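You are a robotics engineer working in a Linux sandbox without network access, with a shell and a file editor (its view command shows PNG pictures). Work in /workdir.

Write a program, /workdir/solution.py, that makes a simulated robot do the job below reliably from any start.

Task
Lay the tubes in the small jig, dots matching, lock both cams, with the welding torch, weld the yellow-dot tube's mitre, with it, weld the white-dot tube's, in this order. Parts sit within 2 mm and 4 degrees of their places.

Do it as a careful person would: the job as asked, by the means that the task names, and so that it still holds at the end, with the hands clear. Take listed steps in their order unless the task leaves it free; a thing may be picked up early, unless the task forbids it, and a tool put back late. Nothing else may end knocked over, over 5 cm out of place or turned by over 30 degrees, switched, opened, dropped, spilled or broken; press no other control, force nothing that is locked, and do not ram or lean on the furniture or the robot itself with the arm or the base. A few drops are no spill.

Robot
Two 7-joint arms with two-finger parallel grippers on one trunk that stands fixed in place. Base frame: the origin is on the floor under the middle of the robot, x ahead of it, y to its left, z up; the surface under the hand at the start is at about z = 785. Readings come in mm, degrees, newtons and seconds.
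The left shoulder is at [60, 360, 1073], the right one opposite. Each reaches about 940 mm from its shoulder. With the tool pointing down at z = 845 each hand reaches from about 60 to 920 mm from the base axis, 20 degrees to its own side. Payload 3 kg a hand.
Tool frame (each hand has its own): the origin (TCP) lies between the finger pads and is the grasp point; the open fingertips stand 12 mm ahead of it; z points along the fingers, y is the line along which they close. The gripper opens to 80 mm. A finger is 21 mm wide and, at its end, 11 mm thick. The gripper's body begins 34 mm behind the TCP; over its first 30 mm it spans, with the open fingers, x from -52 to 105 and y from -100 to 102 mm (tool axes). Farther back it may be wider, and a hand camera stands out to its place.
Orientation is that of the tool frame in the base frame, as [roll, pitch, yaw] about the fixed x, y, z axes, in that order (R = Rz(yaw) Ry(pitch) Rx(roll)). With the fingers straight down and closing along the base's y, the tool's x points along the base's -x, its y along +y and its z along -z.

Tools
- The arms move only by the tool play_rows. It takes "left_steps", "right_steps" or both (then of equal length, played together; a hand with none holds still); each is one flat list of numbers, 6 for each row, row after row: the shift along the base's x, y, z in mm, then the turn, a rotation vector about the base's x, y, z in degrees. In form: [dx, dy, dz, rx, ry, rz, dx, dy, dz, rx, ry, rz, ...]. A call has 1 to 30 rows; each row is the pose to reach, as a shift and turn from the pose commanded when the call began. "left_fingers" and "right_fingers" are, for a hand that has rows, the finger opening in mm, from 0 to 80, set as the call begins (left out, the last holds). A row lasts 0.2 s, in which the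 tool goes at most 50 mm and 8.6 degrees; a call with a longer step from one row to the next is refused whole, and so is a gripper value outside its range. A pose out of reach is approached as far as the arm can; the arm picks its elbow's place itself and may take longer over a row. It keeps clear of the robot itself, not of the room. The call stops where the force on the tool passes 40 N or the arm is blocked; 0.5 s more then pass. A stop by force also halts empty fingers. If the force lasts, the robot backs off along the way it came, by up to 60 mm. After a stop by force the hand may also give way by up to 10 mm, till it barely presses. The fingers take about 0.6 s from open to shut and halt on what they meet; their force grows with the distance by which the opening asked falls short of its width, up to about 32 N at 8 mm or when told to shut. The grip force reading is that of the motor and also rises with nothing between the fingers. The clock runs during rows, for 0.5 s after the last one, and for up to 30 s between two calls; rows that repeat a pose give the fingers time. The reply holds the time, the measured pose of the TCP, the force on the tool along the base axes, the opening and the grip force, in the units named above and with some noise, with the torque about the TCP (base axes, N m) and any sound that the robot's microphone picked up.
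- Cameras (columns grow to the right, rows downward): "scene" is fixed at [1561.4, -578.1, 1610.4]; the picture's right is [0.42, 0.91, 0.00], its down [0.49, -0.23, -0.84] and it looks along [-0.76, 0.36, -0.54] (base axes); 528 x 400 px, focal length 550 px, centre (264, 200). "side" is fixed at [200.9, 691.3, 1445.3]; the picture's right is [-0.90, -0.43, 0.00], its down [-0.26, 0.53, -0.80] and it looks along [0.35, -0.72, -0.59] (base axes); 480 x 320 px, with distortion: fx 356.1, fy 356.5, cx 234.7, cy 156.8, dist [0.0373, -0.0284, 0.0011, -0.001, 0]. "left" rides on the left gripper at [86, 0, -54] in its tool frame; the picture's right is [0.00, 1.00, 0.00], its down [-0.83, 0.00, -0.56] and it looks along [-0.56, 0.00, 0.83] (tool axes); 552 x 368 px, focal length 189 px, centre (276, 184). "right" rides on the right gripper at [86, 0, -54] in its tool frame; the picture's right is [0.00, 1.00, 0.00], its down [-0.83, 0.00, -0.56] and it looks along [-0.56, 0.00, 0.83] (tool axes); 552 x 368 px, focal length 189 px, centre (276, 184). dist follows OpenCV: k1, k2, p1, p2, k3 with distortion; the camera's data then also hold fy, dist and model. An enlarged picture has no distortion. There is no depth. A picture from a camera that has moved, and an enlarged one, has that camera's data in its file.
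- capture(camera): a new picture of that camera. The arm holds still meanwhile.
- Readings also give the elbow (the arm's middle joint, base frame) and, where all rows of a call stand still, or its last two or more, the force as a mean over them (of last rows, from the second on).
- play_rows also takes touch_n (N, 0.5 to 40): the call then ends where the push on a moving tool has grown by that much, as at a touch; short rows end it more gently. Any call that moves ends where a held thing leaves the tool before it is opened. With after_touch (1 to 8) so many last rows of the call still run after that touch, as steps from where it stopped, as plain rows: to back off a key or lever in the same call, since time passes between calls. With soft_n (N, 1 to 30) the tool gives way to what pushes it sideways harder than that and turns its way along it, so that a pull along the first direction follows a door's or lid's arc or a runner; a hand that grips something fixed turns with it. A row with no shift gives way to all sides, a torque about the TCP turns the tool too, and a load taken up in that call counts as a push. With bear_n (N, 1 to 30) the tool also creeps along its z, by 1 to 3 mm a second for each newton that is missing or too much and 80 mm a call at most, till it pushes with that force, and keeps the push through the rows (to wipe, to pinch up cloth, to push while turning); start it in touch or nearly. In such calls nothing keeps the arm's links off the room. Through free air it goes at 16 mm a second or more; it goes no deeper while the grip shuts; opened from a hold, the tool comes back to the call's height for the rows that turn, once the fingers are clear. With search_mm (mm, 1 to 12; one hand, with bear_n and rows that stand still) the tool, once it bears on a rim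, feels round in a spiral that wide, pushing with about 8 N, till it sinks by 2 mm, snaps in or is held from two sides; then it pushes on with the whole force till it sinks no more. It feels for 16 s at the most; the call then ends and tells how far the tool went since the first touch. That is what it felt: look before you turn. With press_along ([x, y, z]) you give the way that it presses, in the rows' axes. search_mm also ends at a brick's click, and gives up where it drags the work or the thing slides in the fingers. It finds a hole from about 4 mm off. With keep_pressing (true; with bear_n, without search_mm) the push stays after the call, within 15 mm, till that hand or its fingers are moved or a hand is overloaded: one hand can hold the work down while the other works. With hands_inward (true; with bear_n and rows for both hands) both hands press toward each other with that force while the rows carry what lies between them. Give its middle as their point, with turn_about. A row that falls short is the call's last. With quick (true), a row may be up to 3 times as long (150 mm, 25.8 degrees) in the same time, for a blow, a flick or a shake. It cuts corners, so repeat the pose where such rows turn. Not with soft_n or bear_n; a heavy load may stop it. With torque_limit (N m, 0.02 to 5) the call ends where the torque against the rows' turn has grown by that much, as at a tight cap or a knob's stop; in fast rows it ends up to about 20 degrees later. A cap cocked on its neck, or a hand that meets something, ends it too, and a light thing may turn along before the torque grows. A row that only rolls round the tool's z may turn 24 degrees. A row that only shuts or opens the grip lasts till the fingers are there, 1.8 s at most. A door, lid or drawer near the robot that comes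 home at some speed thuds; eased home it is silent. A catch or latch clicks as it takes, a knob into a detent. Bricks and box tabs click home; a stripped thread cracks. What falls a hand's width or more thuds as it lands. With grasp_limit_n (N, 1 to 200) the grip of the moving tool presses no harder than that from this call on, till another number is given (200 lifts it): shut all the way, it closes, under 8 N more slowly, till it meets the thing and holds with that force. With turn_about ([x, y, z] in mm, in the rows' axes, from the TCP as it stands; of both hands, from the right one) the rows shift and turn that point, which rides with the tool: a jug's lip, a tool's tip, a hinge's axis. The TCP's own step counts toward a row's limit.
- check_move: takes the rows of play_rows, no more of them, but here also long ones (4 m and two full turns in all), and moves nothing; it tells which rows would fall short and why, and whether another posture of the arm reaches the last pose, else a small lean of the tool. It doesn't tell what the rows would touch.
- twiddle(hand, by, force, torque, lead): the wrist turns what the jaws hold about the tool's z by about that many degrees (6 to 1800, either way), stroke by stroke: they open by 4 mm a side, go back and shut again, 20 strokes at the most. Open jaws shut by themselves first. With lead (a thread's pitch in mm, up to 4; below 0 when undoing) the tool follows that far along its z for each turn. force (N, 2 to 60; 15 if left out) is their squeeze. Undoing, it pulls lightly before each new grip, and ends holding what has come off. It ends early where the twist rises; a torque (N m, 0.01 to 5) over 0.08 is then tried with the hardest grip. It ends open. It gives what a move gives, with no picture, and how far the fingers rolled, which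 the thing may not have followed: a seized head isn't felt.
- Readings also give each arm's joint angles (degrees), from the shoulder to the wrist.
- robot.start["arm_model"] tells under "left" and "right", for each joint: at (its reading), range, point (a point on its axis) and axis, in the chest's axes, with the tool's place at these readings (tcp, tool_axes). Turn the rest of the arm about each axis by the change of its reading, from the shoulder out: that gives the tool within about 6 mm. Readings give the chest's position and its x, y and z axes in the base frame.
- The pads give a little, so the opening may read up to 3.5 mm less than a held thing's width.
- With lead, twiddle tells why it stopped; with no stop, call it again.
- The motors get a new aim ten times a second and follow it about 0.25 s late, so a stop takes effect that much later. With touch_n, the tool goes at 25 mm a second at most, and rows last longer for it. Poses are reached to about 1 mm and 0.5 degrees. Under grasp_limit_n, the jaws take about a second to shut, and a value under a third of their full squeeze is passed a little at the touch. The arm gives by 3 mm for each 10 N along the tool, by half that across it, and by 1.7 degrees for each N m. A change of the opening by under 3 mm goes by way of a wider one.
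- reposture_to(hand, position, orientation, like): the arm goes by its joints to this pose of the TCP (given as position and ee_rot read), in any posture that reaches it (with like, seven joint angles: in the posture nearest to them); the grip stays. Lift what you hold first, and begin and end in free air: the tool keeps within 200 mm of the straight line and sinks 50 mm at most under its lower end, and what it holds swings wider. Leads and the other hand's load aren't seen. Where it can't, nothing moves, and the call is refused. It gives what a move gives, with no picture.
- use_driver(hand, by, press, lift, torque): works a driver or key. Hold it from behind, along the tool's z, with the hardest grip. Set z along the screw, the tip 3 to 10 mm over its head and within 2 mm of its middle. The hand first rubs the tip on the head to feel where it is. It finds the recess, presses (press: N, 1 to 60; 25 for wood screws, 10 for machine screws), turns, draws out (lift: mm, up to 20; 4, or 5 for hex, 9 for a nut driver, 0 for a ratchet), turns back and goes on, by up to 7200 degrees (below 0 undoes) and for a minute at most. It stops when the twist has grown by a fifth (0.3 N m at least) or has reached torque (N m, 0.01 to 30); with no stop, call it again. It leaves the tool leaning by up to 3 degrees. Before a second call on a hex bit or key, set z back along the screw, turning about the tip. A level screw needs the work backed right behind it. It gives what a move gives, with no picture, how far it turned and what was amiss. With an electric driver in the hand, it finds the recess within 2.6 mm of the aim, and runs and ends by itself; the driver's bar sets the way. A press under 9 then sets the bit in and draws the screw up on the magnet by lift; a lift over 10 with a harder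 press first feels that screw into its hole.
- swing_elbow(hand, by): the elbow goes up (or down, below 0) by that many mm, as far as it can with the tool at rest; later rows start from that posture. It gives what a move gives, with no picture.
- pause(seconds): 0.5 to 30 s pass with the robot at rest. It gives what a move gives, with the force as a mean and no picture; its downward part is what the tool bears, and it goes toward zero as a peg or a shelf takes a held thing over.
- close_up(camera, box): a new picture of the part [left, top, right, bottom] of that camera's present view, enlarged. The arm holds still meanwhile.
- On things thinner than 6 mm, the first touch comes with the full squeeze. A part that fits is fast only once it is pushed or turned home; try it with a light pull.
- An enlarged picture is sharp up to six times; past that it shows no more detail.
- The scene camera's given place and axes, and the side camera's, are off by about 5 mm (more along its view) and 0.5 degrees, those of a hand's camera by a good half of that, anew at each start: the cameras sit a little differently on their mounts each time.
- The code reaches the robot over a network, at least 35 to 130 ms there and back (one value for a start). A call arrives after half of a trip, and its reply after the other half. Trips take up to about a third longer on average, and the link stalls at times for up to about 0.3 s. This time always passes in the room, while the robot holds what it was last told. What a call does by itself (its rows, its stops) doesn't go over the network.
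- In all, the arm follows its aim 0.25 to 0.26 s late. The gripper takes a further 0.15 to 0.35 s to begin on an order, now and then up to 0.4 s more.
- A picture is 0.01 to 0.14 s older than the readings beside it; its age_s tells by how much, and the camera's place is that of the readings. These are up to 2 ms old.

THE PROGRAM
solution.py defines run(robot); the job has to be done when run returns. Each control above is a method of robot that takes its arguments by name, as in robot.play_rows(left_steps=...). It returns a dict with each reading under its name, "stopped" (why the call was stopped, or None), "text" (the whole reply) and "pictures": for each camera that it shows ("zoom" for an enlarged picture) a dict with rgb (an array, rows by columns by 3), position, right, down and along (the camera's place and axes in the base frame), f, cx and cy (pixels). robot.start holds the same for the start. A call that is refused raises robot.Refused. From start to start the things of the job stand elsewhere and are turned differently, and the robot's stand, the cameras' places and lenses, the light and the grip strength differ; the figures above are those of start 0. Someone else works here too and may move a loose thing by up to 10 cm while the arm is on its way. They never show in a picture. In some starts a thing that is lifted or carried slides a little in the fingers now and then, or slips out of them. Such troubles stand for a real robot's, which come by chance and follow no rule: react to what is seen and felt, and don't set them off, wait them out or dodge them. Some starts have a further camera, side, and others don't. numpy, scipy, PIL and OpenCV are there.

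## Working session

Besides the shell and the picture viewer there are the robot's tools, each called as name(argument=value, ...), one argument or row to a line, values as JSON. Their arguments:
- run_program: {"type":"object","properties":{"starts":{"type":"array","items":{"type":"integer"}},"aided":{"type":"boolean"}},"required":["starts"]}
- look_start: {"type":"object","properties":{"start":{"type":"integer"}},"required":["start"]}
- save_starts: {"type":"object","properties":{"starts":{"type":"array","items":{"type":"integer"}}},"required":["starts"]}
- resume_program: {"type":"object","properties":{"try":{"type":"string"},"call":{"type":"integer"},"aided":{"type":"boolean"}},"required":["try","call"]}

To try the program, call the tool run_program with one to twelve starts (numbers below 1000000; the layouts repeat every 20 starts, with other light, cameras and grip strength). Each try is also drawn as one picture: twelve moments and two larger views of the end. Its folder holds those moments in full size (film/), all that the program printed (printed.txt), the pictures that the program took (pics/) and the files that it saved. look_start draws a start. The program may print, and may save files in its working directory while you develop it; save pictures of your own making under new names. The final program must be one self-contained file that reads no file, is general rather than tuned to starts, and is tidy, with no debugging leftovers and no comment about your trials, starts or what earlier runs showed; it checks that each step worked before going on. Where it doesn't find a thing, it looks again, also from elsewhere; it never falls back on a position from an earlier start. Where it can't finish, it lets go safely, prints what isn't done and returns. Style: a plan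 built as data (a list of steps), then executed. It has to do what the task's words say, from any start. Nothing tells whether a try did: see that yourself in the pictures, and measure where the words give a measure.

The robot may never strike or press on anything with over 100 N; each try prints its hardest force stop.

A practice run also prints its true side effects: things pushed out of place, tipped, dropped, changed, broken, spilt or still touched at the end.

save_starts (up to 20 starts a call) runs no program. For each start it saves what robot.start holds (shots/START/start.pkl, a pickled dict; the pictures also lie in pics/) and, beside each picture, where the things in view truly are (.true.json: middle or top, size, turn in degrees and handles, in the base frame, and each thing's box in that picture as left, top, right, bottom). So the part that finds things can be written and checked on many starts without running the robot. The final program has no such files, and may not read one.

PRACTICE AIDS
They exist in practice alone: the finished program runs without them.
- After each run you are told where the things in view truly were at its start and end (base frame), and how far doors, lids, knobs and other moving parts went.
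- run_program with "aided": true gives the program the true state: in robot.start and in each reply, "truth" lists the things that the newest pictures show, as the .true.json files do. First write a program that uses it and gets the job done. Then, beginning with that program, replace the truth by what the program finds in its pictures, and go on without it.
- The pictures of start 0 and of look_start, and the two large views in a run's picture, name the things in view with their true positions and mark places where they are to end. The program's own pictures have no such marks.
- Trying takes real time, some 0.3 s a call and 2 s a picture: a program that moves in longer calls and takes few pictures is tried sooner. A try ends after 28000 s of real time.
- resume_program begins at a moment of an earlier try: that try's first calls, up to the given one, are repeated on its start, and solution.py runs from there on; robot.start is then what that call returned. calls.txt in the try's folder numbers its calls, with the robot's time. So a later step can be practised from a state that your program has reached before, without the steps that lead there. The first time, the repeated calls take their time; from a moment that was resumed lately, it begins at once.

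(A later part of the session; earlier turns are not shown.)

```bash
cd /workdir && ls && wc -l src/*.py && cat src/h_job.py
```

```text
beads.pkl
beads.py
beads41.pkl
build.sh
d1.py
dev.py
e4.py
e6.py
ev.py
hook.py
kin.py
lg.py
lib1.py
lw.py
main.py
mont.py
old
pics
rebuild.py
rep.py
res.py
runs
shots
solution.py
src
stage1.py
start0
survey.py
t1.py
t10.py
t11.py
t12.py
t13.py
t14.py
t15.py
t16.py
t17.py
t18.py
t19.py
t2.py
t20.py
t21.py
t22.py
t23.py
t24.py
t25.py
t26.py
t27.py
t28.py
t29.py
t3.py
t30.py
t31.py
t32.py
t33.py
t34.py
t35.py
t36.py
t37.py
t38.py
t39.py
t4.py
t40.py
t41.py
t42.py
t43.py
t44.py
t45.py
t46.py
t47.py
t48.py
t49.py
t5.py
t50.py
t51.py
t52.py
t53.py
t6.py
t7.py
t8.py
t9.py
tacks.py
torques.npy
tq.py
v
wv.py
x1.py
x10.py
x11.py
x12.py
x13.py
x2.py
x3.py
x4.py
x5.py
x6.py
x7.py
x8.py
x9.py
xs.py
  116 src/a_core.py
  121 src/b_dots.py
   90 src/c_shapes.py
  141 src/d_parts.py
  120 src/e_torch.py
   55 src/f_jig.py
  197 src/g_arms.py
  683 src/h_job.py
 1523 total


# ---------------------------------------------------------------- the job

ATTEMPTS = 5
HANDLINGS = 30
PART_OPENING = 35.0
CARRY_HEIGHT = 52.0
FINGERTIP = 12.0
# The part of the table beside the jig where the parts lie, in the jig's frame.
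FREE_X, FREE_Y = (-175.0, 115.0), (215.0, 620.0)
TORCH_GRIP = Pose([13.0, 0.0, 1.5], rotation(z=180))
TWIST_PIVOT = np.array([-10.5, 0.0, -1.5])
# Stages of lifting the torch: its rise, its share of the swing toward the jig, its pitch and its roll.
LIFTING = [(35, 0, 0, 0), (170, 0, 0, 70), (240, 0.3, 14, 90), (330, 1, 44, 90)]
# A stance is the heading, pitch and lean of the hand that holds the torch.
PLAIN_STANCE = np.array([12.0, 44.0, 2.0])
STANCE_LIMITS = ([-14, 40, -7], [17, 74, 14])
# The cable's torque about the fingers' closing line: where the torch doesn't creep, and per degree of stance.
NEUTRAL_TORQUE = -0.045
TORQUE_SLOPES = np.array([-0.0065, -0.0035, 0.011])
TRIGGER_OPENING = 70.0
# Where a left finger waits, 3 mm off the trigger, in the torch's frame; it pushes along the tool's -y.
TRIGGER_SPOT = Pose([-14.0, 30.0, 2.0], rotation(z=-10) @ DOWN)
FINGER_IN_TOOL = Pose([-8.0, 32.0, 0.0])
TRIGGER_READY, TRIGGER_PRESSED = 4.2, 10.0
STAND_OFF = Pose([0.0, 0.0, -260.0])
TIP_HEIGHT = 1.5
# A run is a start and an end along a seam and the step per row. The arc must not burn between calls, so the rows
# of one call set the pace of the first run; a quick second one fills in where the arm hurried.
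WELD_STEP = (DIAGONAL - 2.0) / (MAX_ROWS - 2)
WELD_RUNS = [(1.0, DIAGONAL - 1.0, WELD_STEP), (6.5, DIAGONAL - 6.5, 2.0)]


def torch_turn(heading, pitch, roll, lean=0.0):
    """Orientation of the torch: tail to `heading`, raised by `pitch`, trigger rolled under, tail leant right."""
    return rotation(z=heading) @ rotation(y=-pitch) @ rotation(x=180 + roll) @ rotation(y=lean)


class Job:
    def __init__(self, robot):
        self.rig = Rig(robot)
        self.left, self.right = self.rig.left, self.rig.right
        self.jig = None
        self.cable_on_jig = False
        self.places = {}
        self.seated = set()
        self.last_touched = []
        self.handlings_left = HANDLINGS
        self.torch_home = None
        self.torch_in_hand = None
        self.screw_in_hand = None
        self.trigger_depth = TRIGGER_PRESSED

    # ------------------------------------------------------------ finding the jig

    def park(self, hand):
        hand.travel(Pose([540.0, 440.0 * hand.sign, CLEAR_Z + 150], DOWN))

    def find_jig(self):
        self.park(self.left)
        for x, y, yaw in [(560, -120, 20), (640, 40, 50), (450, -40, 0), (600, -320, -20)]:
            view = self.right.look(np.array([x, y, TABLE_Z]), 400, yaw, 12, radius=280)
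            self.jig = search_jig(view, (x, y), 300, 300)
            if self.jig is not None:
                break
        else:
            raise Setback('the jig was not found')
        views = self.calibrate(self.right, [(210, 0, 35), (200, -50, 20), (190, 110, 20)])
        self.cable_on_jig = np.mean([cable_across(view, self.jig) for view in views]) > 0.5

    def calibrate(self, hand, viewpoints):
        """Measure the hand's camera and the jig together, with more pictures while they disagree."""
        middle, pictures = self.jig @ [0, 45, 0], []
        for extra_turn in (0, 25, -25):
            for distance, yaw, slant in viewpoints:
                pictures.append(hand.look(middle, distance, hand.azimuth(middle) + yaw + extra_turn, slant).picture)
            result = calibrate(pictures, self.jig)
            if result is not None:
                hand.mount, self.jig = result
                return [View(picture, hand.mount) for picture in pictures]
        raise Setback("the jig's dots could not be measured")

    def clear_jig(self):
        """Get the right arm out of the way, and with it the torch's cable if that lies on the jig."""
        if self.cable_on_jig:
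            self.take_torch()
        else:
            self.park(self.right)

    def measure_jig(self):
        self.calibrate(self.left, [(200, 60, 22), (220, 0, 45), (190, -55, 25), (190, -125, 20)])

    # ------------------------------------------------------------ finding the parts

    def other_parts(self, part):
        known = {**self.places, **{other: self.jig @ other.seat for other in self.seated}}
        return [pose for other, pose in known.items() if other is not part]

    def survey(self, part, middle, turn):
        """Look at a place from three sides and note the loose parts there; returns the pose of one, or None."""
        def possible(pose):
            x, y, _ = self.jig.inverse @ pose.p
            clear = all(axis_gap(pose, other) > SECTION - 5 for other in self.other_parts(part))
            return clear and x < 150 and y > -120 and pose.p[2] > TABLE_Z + 9

        self.left.untwist()
        views = [self.left.look(middle, 370, yaw + turn, slant, radius=240)
                 for yaw, slant in [(-160, 25), (-90, 30), (20, 22)]]
        found = {other: search_part(views, other, middle) for other in PARTS if other not in self.seated}
        self.places.update({other: pose for other, pose in found.items() if pose})
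        pose = self.places.pop(part, None)
        if pose and (self.jig.inverse @ pose.p)[1] > FREE_Y[0] + 10:
            return pose
        return search_fallen(views, part, middle, possible)

    def find_part(self, part):
        """Where a loose part lies: as seen earlier, or near where it was let go, on the table or on the jig."""
        pose = self.places.pop(part, None)
        middles = [*self.last_touched, self.jig @ [-20, 390, 15], self.jig @ [0, 130, 15]]
        for turn, middle in product((0, 35, -20), middles):
            pose = pose or self.survey(part, middle, turn)
        if pose is None:
            raise Setback(f'the {part.name} was not found')
        self.last_touched = []
        return pose

    # ------------------------------------------------------------ putting a fallen or hemmed-in part right

    def room(self, part, pose):
        """How far a part's axis is from the other parts and from the rim of the free table."""
        x, y, _ = (self.jig.inverse @ pose @ AXIS).T
        rims = [x.min() - FREE_X[0], FREE_X[1] - x.max(), y.min() - FREE_Y[0], FREE_Y[1] - y.max()]
        return min(rims + [axis_gap(pose, other) for other in self.other_parts(part)])

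    def let_go(self, opening):
        self.left.set_fingers(opening)
        self.left.move(self.left.pose.raised(35), speed=15)
        self.last_touched = [self.left.pose.at_height(TABLE_Z + SECTION).p]

    def set_down(self, part, grip):
        """Put the held part on a free place of the table; returns its pose there, or None if it slipped."""
        def cost(spot):
            tool = spot @ grip
            effort = 0.02 * norm(tool.p - hand.pose.p) + 40 * (hand.wrist_strain(tool) / 150) ** 4
            return effort - min(self.room(part, spot), 70) - min(hand.spare_reach(tool), 50)

        hand = self.left
        spot = min((self.jig @ Pose([x, y, SECTION / 2 - PLATE_THICKNESS])
                    for x, y in product(range(-70, 41, 10), range(260, 561, 10))), key=cost)
        down, height = spot @ grip, min(hand.pose.p[2] + 62, CLEAR_Z - 15)
        if hand.move(hand.pose.at_height(height), down.at_height(height), down.raised(25), speed=30):
            hand.feel_toward(down.raised(-3), 6)
        landed = hand.gap > SECTION - 3 and abs(hand.pose.p[2] - down.p[2]) < 5
        self.let_go(hand.gap + 10 if hand.gap > SECTION else PART_OPENING)
        return spot if landed else None

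    def bear_along(self, touch, shift):
        """Set the shut fingertips on a part and draw them along while they bear down on it."""
        hand = self.left
        hand.move(touch.raised(30))
        hand.set_fingers(0)
        if hand.move(touch.raised(6), exact=True, touch_n=6) and hand.feel_toward(touch.raised(-4), 3, step=1.5) > 1.5:
            hand.follow([hand.pose.shifted(share * shift) for share in np.linspace(-0.1, 1, 22).clip(0)], bear_n=6)
        hand.move(hand.pose.shifted(6 * unit(shift)).raised(40))

    def drag_clear(self, part, pose, touch):
        """Draw a part that can't be gripped toward where it has most room."""
        shift = max((rotation(z=angle) @ [30, 0, 0] for angle in range(0, 360, 30)),
                    key=lambda shift: self.room(part, pose.shifted(shift)))
        self.bear_along(touch, shift)
        self.last_touched = [pose.p + shift]

    def rearrange(self, part, pose):
        """Take a part to a free place and, if its dot isn't up, tip it over one edge so that the dot rises."""
        hand, lying = self.left, frame_along(pose.p, pose.R[:, 0])
        if lying.R[:, 1] @ pose.R[:, 2] > 0:
            lying = lying @ Pose(R=rotation(z=180))
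        _, dot_aside, dot_up = lying.R.T @ pose.R[:, 2]
        width = SECTION * (abs(dot_aside) + abs(dot_up))
        side = min((0, 180), key=lambda side: max(hand.wrist_strain(Pose(pose.p, rotation(z=yaw + side) @ DOWN))
                                                  for yaw in (lying.yaw, self.jig.yaw)))
        upright = rotation(z=lying.yaw + side) @ DOWN
        hand.untwist()
        for along in (0, 30, -30):
            hold = Pose(lying @ [along, 0, 0], upright).raised(FINGERTIP - 1)
            hand.travel(hold.raised(40), fingers=width + 11)
            if hand.feel_toward(hold, 8, step=5) < 5:
                hand.set_fingers(0)
                if SECTION - 3 < hand.gap < DIAGONAL + 2:
                    break
                hand.set_fingers(width + 11)
        else:
            hand.move(hand.pose.raised(40))
            return self.drag_clear(part, pose, Pose(pose.p, upright).raised(width / 2 + FINGERTIP))
        spot = self.set_down(part, lying.inverse @ hand.pose)
        if spot and dot_up < 0.3 and width < SECTION + 6:
            edge = spot @ Pose([0, SECTION / 2, SECTION / 2], rotation(x=-16))
            self.bear_along(edge @ Pose([0, 2, FINGERTIP], rotation(z=side) @ DOWN), 30 * spot.R[:, 1])

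    # ------------------------------------------------------------ laying the parts

    def choose_grip(self, part, pose):
        """Tool pose in the part's frame; it leans toward the shoulder where the seat is far off."""
        def grip(side, lean):
            along = 0.0 if part is BAR else -8.0 - lean
            return Pose([along, 0.0, 11.5], rotation(y=-lean) @ rotation(z=side) @ DOWN)

        seat = self.jig @ part.seat
        side = min((0, 180) if part is BAR else (0,),
                   key=lambda side: max(self.left.wrist_strain(place @ grip(side, 0)) for place in (pose, seat)))
        lean = next((lean for lean in range(0, 15, 2) if self.left.spare_reach(seat @ grip(side, lean)) > 20), 15)
        return grip(side, lean)

    def pick_part(self, part, pose):
        """Take hold of a part after a last look at it; returns the grip, or None if it isn't held."""
        hand, grip = self.left, self.choose_grip(part, pose)
        hand.untwist()
        above = (pose @ grip).raised(32)
        if not hand.travel(above, fingers=PART_OPENING):
            if not (hand.straighten(above.raised(120)) and hand.move(above)):
                return None
        pose = sight_part(hand.picture(), part, pose)
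        if pose is None:
            return None
        if not hand.move((pose @ grip).raised(20), exact=True, touch_n=8):
            return None
        if hand.feel_toward(pose @ grip, 8, step=5) > 3:
            return None
        hand.set_fingers(0)
        if abs(hand.gap - SECTION) > 3:
            hand.set_fingers(PART_OPENING)
            return None
        return pose.inverse @ hand.pose

    def holds_part(self):
        return abs(self.left.gap - SECTION) < 3

    def look_at_grip(self, part, grip):
        """The grip as the camera sees it now."""
        view = self.left.picture()
        pose = self.left.pose @ grip.inverse
        pose, _ = fit([Edges(view, 4.0)], part.shape, pose, (4, 0, 2, 0, 3, 0), grip.p)
        pose, quality = fit([Edges(view, 1.2)], part.shape, pose, (1, 0.3, 0.7, 0.3, 1, 0.2), grip.p)
        return pose.inverse @ self.left.pose

    def seat_part(self, part, grip):
        """Carry the held part to its slot and lower it in; False if it didn't go down."""
        hand, seat = self.left, self.jig @ part.seat
        back = self.jig.R[:, 1]
        lead, slack = (2.5, 2.5) if part is BAR else (5.0, 1.5)
        over = (seat @ grip).shifted(lead * back).raised(CARRY_HEIGHT)
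        hand.move(hand.pose.at_height(over.p[2]), over, speed=35)
        for aside, shift in [(0.0, 0.0), (-1.5, 0.5), (1.5, 0.5), (0.0, -1.2), (0.0, 1.5)]:
            if not self.holds_part():
                return False
            grip = self.look_at_grip(part, grip)
            down = (seat @ grip).shifted(self.jig.R @ [aside, slack + shift, 0])
            near = down.shifted((lead - slack) * back)
            if hand.move(near.raised(35), near.raised(20), down.raised(20), speed=10, exact=True, touch_n=10):
                if hand.feel_toward(down.raised(-2), 10) < 4:
                    if part is BAR:
                        hand.feel_toward(hand.pose.shifted(-(slack + shift + 1.5) * back).raised(1), 7, step=1.5)
                    return True
            hand.move(over, speed=15)
        return False

    def is_seated(self, part, view):
        seat = self.jig @ part.seat
        pose = sight_part(view, part, seat)
        if pose is None:
            return False
        x, y, _ = self.jig.inverse @ pose.p - part.seat.p
        return abs(x) < 2.0 and -2.0 < y < (2.5 if part is BAR else 4.5) and seat.gap_to(pose)[1] < 3

    def lay_from(self, part, pose):
        """Take a part that lies dot up to its slot; False if it isn't there afterwards."""
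        grip = self.pick_part(part, pose)
        if grip is None:
            self.last_touched = [pose.p]
            return False
        if not self.seat_part(part, grip) and self.holds_part():
            self.set_down(part, grip)
            self.restore_parts()
            return False
< truncated lines 396-488 >
...view, 1.5)], HANDLE, pose, (2, 1, 0, 0, 0, 0.5))
        if quality < 0.4:
            return
        hand.move((pose @ TORCH_GRIP).raised(35))
        if hand.feel_toward(pose @ TORCH_GRIP, 10, step=5) < 4:
            hand.set_fingers(0)
            self.torch_in_hand = TORCH_GRIP.inverse
        if self.holds_torch():
            self.torch_home = self.torch_home or pose
            hand.move(*self.lifting_path(pose), speed=22, turn=6)
        if not self.holds_torch():
            hand.set_fingers(60)

    def lifting_path(self, rest):
        """Tool poses that roll the torch before they stand it up, which sheds a cable that lies over its neck."""
        place, swing = (rest @ TORCH_GRIP).p, wrap(self.jig.yaw + PLAIN_STANCE[0] - rest.yaw)
        return [Pose(place + [0, 0, rise], torch_turn(rest.yaw + share * swing, pitch, roll) @ TORCH_GRIP.R)
                for rise, share, pitch, roll in LIFTING]

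    def track_torch(self):
        """Follow the torch in the fingers by the screw on its handle; False if it has to be measured anew."""
        pivot = Pose(TWIST_PIVOT)
        view = View(self.right.picture().picture, self.right.mount, pivot.inverse @ CAMERA_IN_TOOL)
        before, seen = self.screw_in_hand, find_screw(view)
        self.screw_in_hand = seen
        if seen is None:
            return False
        if before is not None:
            eye, ray = view.pose.p, unit(seen - view.pose.p)
            swung = eye - ray * (ray @ eye + np.sqrt(max((ray @ eye) ** 2 - eye @ eye + before @ before, 0)))
            if abs(swung[1] - before[1]) < 1.2 and norm(swung - seen) < 1.3:
                # A twist that carries the screw along the line of sight is told poorly from a slide.
                trust = [1.0, min(3 * abs(ray @ unit(before)), 1.0), 1.0]
                swing = Pose(R=Rotation.from_rotvec(np.cross(unit(before), unit(swung)) * trust).as_matrix())
                self.torch_in_hand, self.screw_in_hand = pivot @ swing @ pivot.inverse @ self.torch_in_hand, swung
                return True
        square = pivot.inverse @ TORCH_GRIP.inverse
        along, _, aside = square @ SCREW
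        slide = np.sqrt(max(seen[0] ** 2 + seen[2] ** 2 - aside ** 2, 0)) - along
        twist = bearing([along + slide, aside]) - bearing(seen[[0, 2]])
        self.torch_in_hand = (pivot @ Pose(R=rotation(y=twist)) @ Pose(R=rotation(z=bearing([along, seen[1]])))
                              @ square.shifted([slide, 0, 0]))
        return False

    def take_torch(self):
        for _ in range(ATTEMPTS):
            if not self.holds_torch():
                self.pick_torch()
        if not self.holds_torch():
            raise Setback('the torch could not be picked up')

    @property
    def twist(self):
        """Degrees by which the torch has turned in the fingers, its nozzle toward the right hand's camera."""
        return bearing([-self.torch_in_hand.R[0, 0], self.torch_in_hand.R[2, 0]])

    @property
    def tip(self):
        return self.right.pose @ self.torch_in_hand @ WIRE_TIP

    def creep_since(self, earlier):
        """How far the tip has moved with the torch's turning in the fingers since an earlier hold."""
        return norm(self.torch_in_hand @ WIRE_TIP - earlier @ WIRE_TIP)

    def tool_for(self, tip, turn):
        """The pose of the tool, turned as given, that puts the wire's tip at a point."""
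        return Pose(tip, turn) @ Pose(-(self.torch_in_hand @ WIRE_TIP))

    def put_torch_back(self):
        if not self.holds_torch():
            return
        hand = self.right
        self.park(self.left)
        hand.move(*self.lifting_path(self.torch_home.raised(25))[::-1], speed=22, turn=6)
        hand.feel_toward((self.torch_home @ TORCH_GRIP).raised(-2), 15, step=5)
        hand.set_fingers(60)
        self.torch_in_hand = None
        hand.move(hand.pose.raised(100), speed=25)

    def torch_is_home(self):
        pose, home = self.find_torch(), self.torch_home
        return pose is not None and norm(pose.p - home.p) < 30 and abs(wrap(pose.yaw - home.yaw)) < 20

    def return_torch(self):
        self.put_torch_back()
        if not self.torch_is_home():
            self.take_torch()
            self.put_torch_back()
            if not self.torch_is_home():
                raise Setback('the torch does not lie where it was found')

    def withdraw(self):
        self.park(self.left)
        self.park(self.right)

    def free_left_hand(self):
        """After a setback: leave the torch, or lower and release what the left hand holds."""
        hand = self.left
        if hand.pose.R[2, 2] > -0.4:
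            self.back_away()
        elif hand.gap > 10 and hand.reading('grip_force') > 10:
            hand.feel_toward(hand.pose.at_height(TABLE_Z + FINGERTIP), 6, step=5)
            self.let_go(hand.gap + 10)

    # ------------------------------------------------------------ welding

    def seam_point(self, part, along, height=TIP_HEIGHT):
        """A point over the top of a tube's mitre, `along` mm from the frame's outer corner."""
        inward = along / np.sqrt(2)
        return self.jig @ [np.sign(part.seat.p[0]) * (80 - inward), inward - 12.5, SECTION + height]

    def stance_turn(self, stance):
        heading, pitch, lean = stance
        return torch_turn(self.jig.yaw + heading, pitch, 90, lean) @ TORCH_GRIP.R

    def better_stance(self, part, stance, strain):
        """A stance that relieves the strain of the cable felt in another one, with the whole seam within reach."""
        def faults(other):
            tools = [self.tool_for(self.seam_point(part, along), self.stance_turn(other)) for along in (-5, DIAGONAL)]
            right = min(self.right.spare_reach(tool) for tool in tools)
            left = min(self.left.spare_reach(tool @ self.torch_in_hand @ TRIGGER_SPOT @ FINGER_IN_TOOL.inverse)
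                       for tool in tools)
            return np.r_[(other - PLAIN_STANCE) / [10, 12, 10], (strain + TORQUE_SLOPES @ (other - stance)) / 0.008,
                         max(60 - right, 0) / 8, max(25 - left, 0) / 3]

        return least_squares(faults, stance, bounds=STANCE_LIMITS).x

    def face_torch(self, goal, opening):
        """Bring the left hand level with the torch, then straight toward it until 50 mm short of a pose."""
        hand, far = self.left, goal @ STAND_OFF
        hand.move(Pose(far.p, hand.pose.R), fingers=opening)
        return hand.reposture(far, [100, 80, -105]) and hand.move(goal @ Pose([0, 0, -50]), speed=35)

    def back_away(self):
        """Draw the level left hand straight back from the torch and turn its fingers down."""
        hand = self.left
        hand.move(hand.pose @ STAND_OFF, speed=30)
        hand.straighten(Pose(hand.pose.p, rotation(z=-60) @ DOWN))

    def square_torch(self):
        """Push the torch's tail back with the left fingertips, after the cable has turned it in the fingers."""
        goal = self.right.pose @ TORCH_GRIP.inverse @ Pose([56.0, 0.0, HANDLE_RADIUS + 8], DOWN)
        if self.face_torch(goal, 0):
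            self.left.feel_toward(goal, 14, step=4)
        self.back_away()
        self.torch_in_hand, self.screw_in_hand = TORCH_GRIP.inverse, None
        self.track_torch()

    def hover(self, part):
        """Hold the torch over a seam in a stance in which it rests in the fingers; False if it doesn't."""
        spot, stance, strain, askew = self.seam_point(part, DIAGONAL / 2, 40), PLAIN_STANCE, 0.0, False
        self.track_torch()
        for tries in range(ATTEMPTS + 3):
            stance = self.better_stance(part, stance, strain)
            if not self.right.move(self.tool_for(spot, self.stance_turn(stance)), speed=25, turn=5):
                return False
            if not self.holds_torch():
                return False
            self.right.raise_elbow()
            if askew:
                self.square_torch()
            self.track_torch()
            before = self.torch_in_hand
            strain = np.clip(0.6 * (self.right.mean_torque()[1] - NEUTRAL_TORQUE), -0.05, 0.05)
            steady = self.track_torch() and self.creep_since(before) < 0.3 + 0.1 * tries
            askew = self.screw_in_hand is None or self.twist > 8
            if askew:
                strain += 6 * TORQUE_SLOPES[2]
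            elif steady and norm(self.tip - spot) < 6 and (abs(strain) < 0.015 or tries > 1):
                return True
        return False

    def measure_tip(self):
        """Refine how the torch sits in the right hand from two views by the left camera; False if it can't."""
        hand, before = self.left, self.torch_in_hand
        middle = self.right.pose @ before @ (WIRE_TIP - 45 * NOZZLE_AXIS)
        hand.untwist()
        views = [hand.look(middle, 325, hand.azimuth(middle) + yaw, 52, radius=80, above=0).within(self.right.pose)
                 for yaw in (12, -48)]
        if not self.track_torch() or self.creep_since(before) > 1.5:
            return False
        measured = sight_nozzle(views, self.torch_in_hand, TORCH_GRIP.p)
        self.torch_in_hand = measured or self.torch_in_hand
        return measured is not None

    def trigger_pose(self, push, turn=None):
        """Left tool pose with the trigger pushed; the right fingers centre the handle exactly."""
        torch = self.torch_in_hand.shifted([0, -(self.torch_in_hand @ TORCH_GRIP.p)[1], 0])
        spot = self.right.pose @ torch @ TRIGGER_SPOT
        return Pose(spot.p, spot.R if turn is None else turn) @ FINGER_IN_TOOL.inverse @ Pose([0, -push, 0])

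    def guide_torch(self, shifts, pushes):
        """Shift both hands together, row by row, with the trigger pushed as listed."""
        left = [self.trigger_pose(push, self.left.pose.R).shifted(shift) for push, shift in zip(pushes, shifts)]
        return self.rig.play({self.right: [self.right.pose.shifted(shift) for shift in shifts], self.left: left})

    def line_up(self, part, along):
        """Bring the tip to a spot of the seam, arriving in the direction of travel as the joints stick a little."""
        spot = self.seam_point(part, along)
        run_up = self.seam_point(part, 6) - self.seam_point(part, 0)
        for tolerance in (0.0, 0.6, 0.7, 0.8, 1.0, 1.2, 1.5):
            if not self.track_torch() or not self.holds_torch():
                return False
            miss = spot - self.tip
            if norm(miss * [1, 1, 0.4]) < tolerance:
                return True
            way = np.linspace(np.zeros(3), miss - run_up, int(min(norm(miss) / 3, 20)) + 3)[1:]
            if not self.guide_torch([*way, *np.linspace(miss - run_up, miss, 7)[1:]],
                                    [2.0] * len(way) + [*np.linspace(2.0, TRIGGER_READY, 6)]):
                return False
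        return False

    def weld_run(self, part, start, end, step):
        """One pull of the trigger along a stretch of a seam; the push is deepened if the switch didn't click."""
        spots = np.r_[np.linspace(start, end, round((end - start) / step) + 1), end]
        pushes = [self.trigger_depth + 2] + [self.trigger_depth] * (len(spots) - 2) + [0.0]
        self.guide_torch([self.seam_point(part, spot) - self.seam_point(part, start) for spot in spots], pushes)
        if 'click' not in self.rig.readings['text']:
            self.trigger_depth += 0.8

    def weld_runs(self, part, runs):
        """Lay a left finger on the trigger and make the runs as far as the torch stays put; False if none was made."""
        near, made = self.tool_for(self.seam_point(part, runs[0][0], 12), self.right.pose.R), 0
        if self.right.move(near, speed=10, touch_n=5):
            rest = self.trigger_pose(0)
            if self.face_torch(rest, TRIGGER_OPENING) and self.left.feel_toward(rest, 5, step=5) < 5:
                while made < len(runs) and self.line_up(part, runs[made][0]):
                    self.weld_run(part, *runs[made])
                    made += 1
                self.left.move(self.left.pose @ Pose([0, 3, 0]))
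            self.back_away()
        self.right.move(self.right.pose.raised(30), self.right.pose.shifted([0, -170, 50]), speed=20)
        return made > 0

    def bare_stretches(self, part):
        """The stretches of a seam that show no bead from either of two sides."""
        spots = np.arange(1.0, DIAGONAL - 1)
        seam = np.array([self.seam_point(part, spot, 0.5) for spot in spots])
        covered = np.zeros(len(spots), bool)
        for yaw, slant in [(-90, 36), (-60, 28)]:
            covered |= bead_shows(self.left.look(seam.mean(0), 220, yaw, slant, radius=30), seam)
            gaps = np.flatnonzero(np.diff(np.r_[True, covered, True])).reshape(-1, 2)
            stretches = [(spots[first] - 0.5, spots[past - 1] - 0.7) for first, past in gaps if past - first > 2]
            if not stretches:
                break
        self.left.move(self.left.pose.shifted([0, 150, 80]))
        return stretches

    def weld(self, part):
        runs, failures = WELD_RUNS, 0
        for _ in range(ATTEMPTS + 2):
            self.take_torch()
            if self.hover(part) and self.measure_tip() and self.weld_runs(part, runs):
                runs = [(*stretch, WELD_STEP) for stretch in self.bare_stretches(part)]
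                if not runs:
                    return
            else:
                failures += 1
                if failures % 2 == 0:
                    self.put_torch_back()
        raise Setback(f"the {part.name}'s mitre could not be welded")


PLAN = [
    ('find the jig', Job.find_jig),
    ('clear the way to the jig', Job.clear_jig),
    ('measure the jig', Job.measure_jig),
    ('lay the red-dot bar', Job.lay, BAR),
    ('lay the yellow-dot tube', Job.lay, YELLOW),
    ('lay the white-dot tube', Job.lay, WHITE),
    ('put back any part that was knocked', Job.restore_parts),
    ('lock the yellow cam', Job.lock, YELLOW_CAM),
    ('lock the white cam', Job.lock, WHITE_CAM),
    ('check the parts', Job.check_parts),
    ('take the torch', Job.take_torch),
    ("weld the yellow-dot tube's mitre", Job.weld, YELLOW),
    ("weld the white-dot tube's mitre", Job.weld, WHITE),
    ('put the torch back', Job.return_torch),
    ('take the hands clear', Job.withdraw),
]
WIND_DOWN = [
    ('free the left hand', Job.free_left_hand),
    ('lay the torch down', Job.put_torch_back),
    ('take the hands clear', Job.withdraw),
]


def perform(job, title, action, *arguments):
    """Run one step; False if it failed."""
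    try:
        action(job, *arguments)
    except (Setback, job.rig.robot.Refused) as reason:
        print(f'Could not {title}: {reason}.')
        return False
    return True


def run(robot):
    job = Job(robot)
    for number, step in enumerate(PLAN):
        if not perform(job, *step):
            for closing_step in WIND_DOWN:
                perform(job, *closing_step)
            print('Not done: ' + '; '.join(title for title, *_ in PLAN[number:-1] or [step]) + '.')
            return
    print('The job is done.')
```

```bash
cd /workdir && sed -n 262,365p src/h_job.py
```

```text
                    if part is BAR:
                        hand.feel_toward(hand.pose.shifted(-(slack + shift + 1.5) * back).raised(1), 7, step=1.5)
                    return True
            hand.move(over, speed=15)
        return False

    def is_seated(self, part, view):
        seat = self.jig @ part.seat
        pose = sight_part(view, part, seat)
        if pose is None:
            return False
        x, y, _ = self.jig.inverse @ pose.p - part.seat.p
        return abs(x) < 2.0 and -2.0 < y < (2.5 if part is BAR else 4.5) and seat.gap_to(pose)[1] < 3

    def lay_from(self, part, pose):
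        """Take a part that lies dot up to its slot; False if it isn't there afterwards."""
        grip = self.pick_part(part, pose)
        if grip is None:
            self.last_touched = [pose.p]
            return False
        if not self.seat_part(part, grip) and self.holds_part():
            self.set_down(part, grip)
            self.restore_parts()
            return False
        self.let_go(PART_OPENING)
        return self.is_seated(part, self.left.picture())

    def lay(self, part):
        tried = None
        while self.handlings_left > 0:
            self.handlings_left -= 1
            pose = self.find_part(part)
            if pose.R[2, 2] < 0.98 or (tried and norm(pose.p - tried.p) < 4):
                self.rearrange(part, pose)
                tried = None
            elif self.lay_from(part, pose):
                self.seated.add(part)
                self.last_touched = []
                return
            else:
                tried = pose
        raise Setback(f'the {part.name} could not be seated')

    def stray_parts(self):
        """The laid parts that none of three looks shows in their places."""
        unseen = [part for part in PARTS if part in self.seated]
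        for yaw, slant in [(-90, 45), (-60, 25), (-125, 25)]:
            if unseen:
                view = self.left.look(self.jig @ [0, 40, SECTION], 170, yaw, slant)
                unseen = [part for part in unseen if not self.is_seated(part, view)]
        return unseen

    def restore_parts(self):
        for part in self.stray_parts():
            self.seated.discard(part)
            self.last_touched = [self.jig @ part.seat.p]
            self.lay(part)

    # ------------------------------------------------------------ locking the cams

    def lock(self, cam):
        hand = self.left

        def grip(angle):
            return self.jig @ cam.knob(angle) @ Pose([0, 0, 3.5], rotation(z=90 - 90 * cam.side) @ DOWN)

        def seen_angle():
            return cam_angle(hand.picture(), self.jig, cam)[0]

        hand.untwist()
        hand.travel(grip(0).at_height(CLEAR_Z), fingers=30)
        for _ in range(3):
            angle = max(seen_angle(), 0.0)
            if angle > 87:
                return
            hand.move(grip(angle).raised(25), exact=True)
            if hand.feel_toward(grip(angle), 8, step=5) < 3:
                hand.set_fingers(0)
                if 14 < hand.gap < 21:
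                    hand.follow([grip(a) for a in np.linspace(angle, 91.5, 29)] + [grip(91.5)])
                hand.set_fingers(30)
            hand.move(hand.pose.at_height(CLEAR_Z), speed=25)
        if seen_angle() <= 84:
            raise Setback(f'the {cam.colour} cam did not lock')

    def check_parts(self):
        strays = self.stray_parts()
        if strays:
            raise Setback(f'the {strays[0].name} is off its place')
        self.park(self.left)

    # ------------------------------------------------------------ handling the torch

    def find_torch(self):
        middle = self.jig @ [-30, -230, 15]
        for yaw, slant in [(20, 8), (80, 15), (-40, 15)]:
            view = self.right.look(middle, 400, yaw, slant, radius=290)
            pose, quality = search_torch([view], middle, 220, 240)
            if quality > 0.42:
                return pose
        return None

    def holds_torch(self):
        return self.torch_in_hand is not None and abs(self.right.gap - 2 * HANDLE_RADIUS + 2.5) < 4
```

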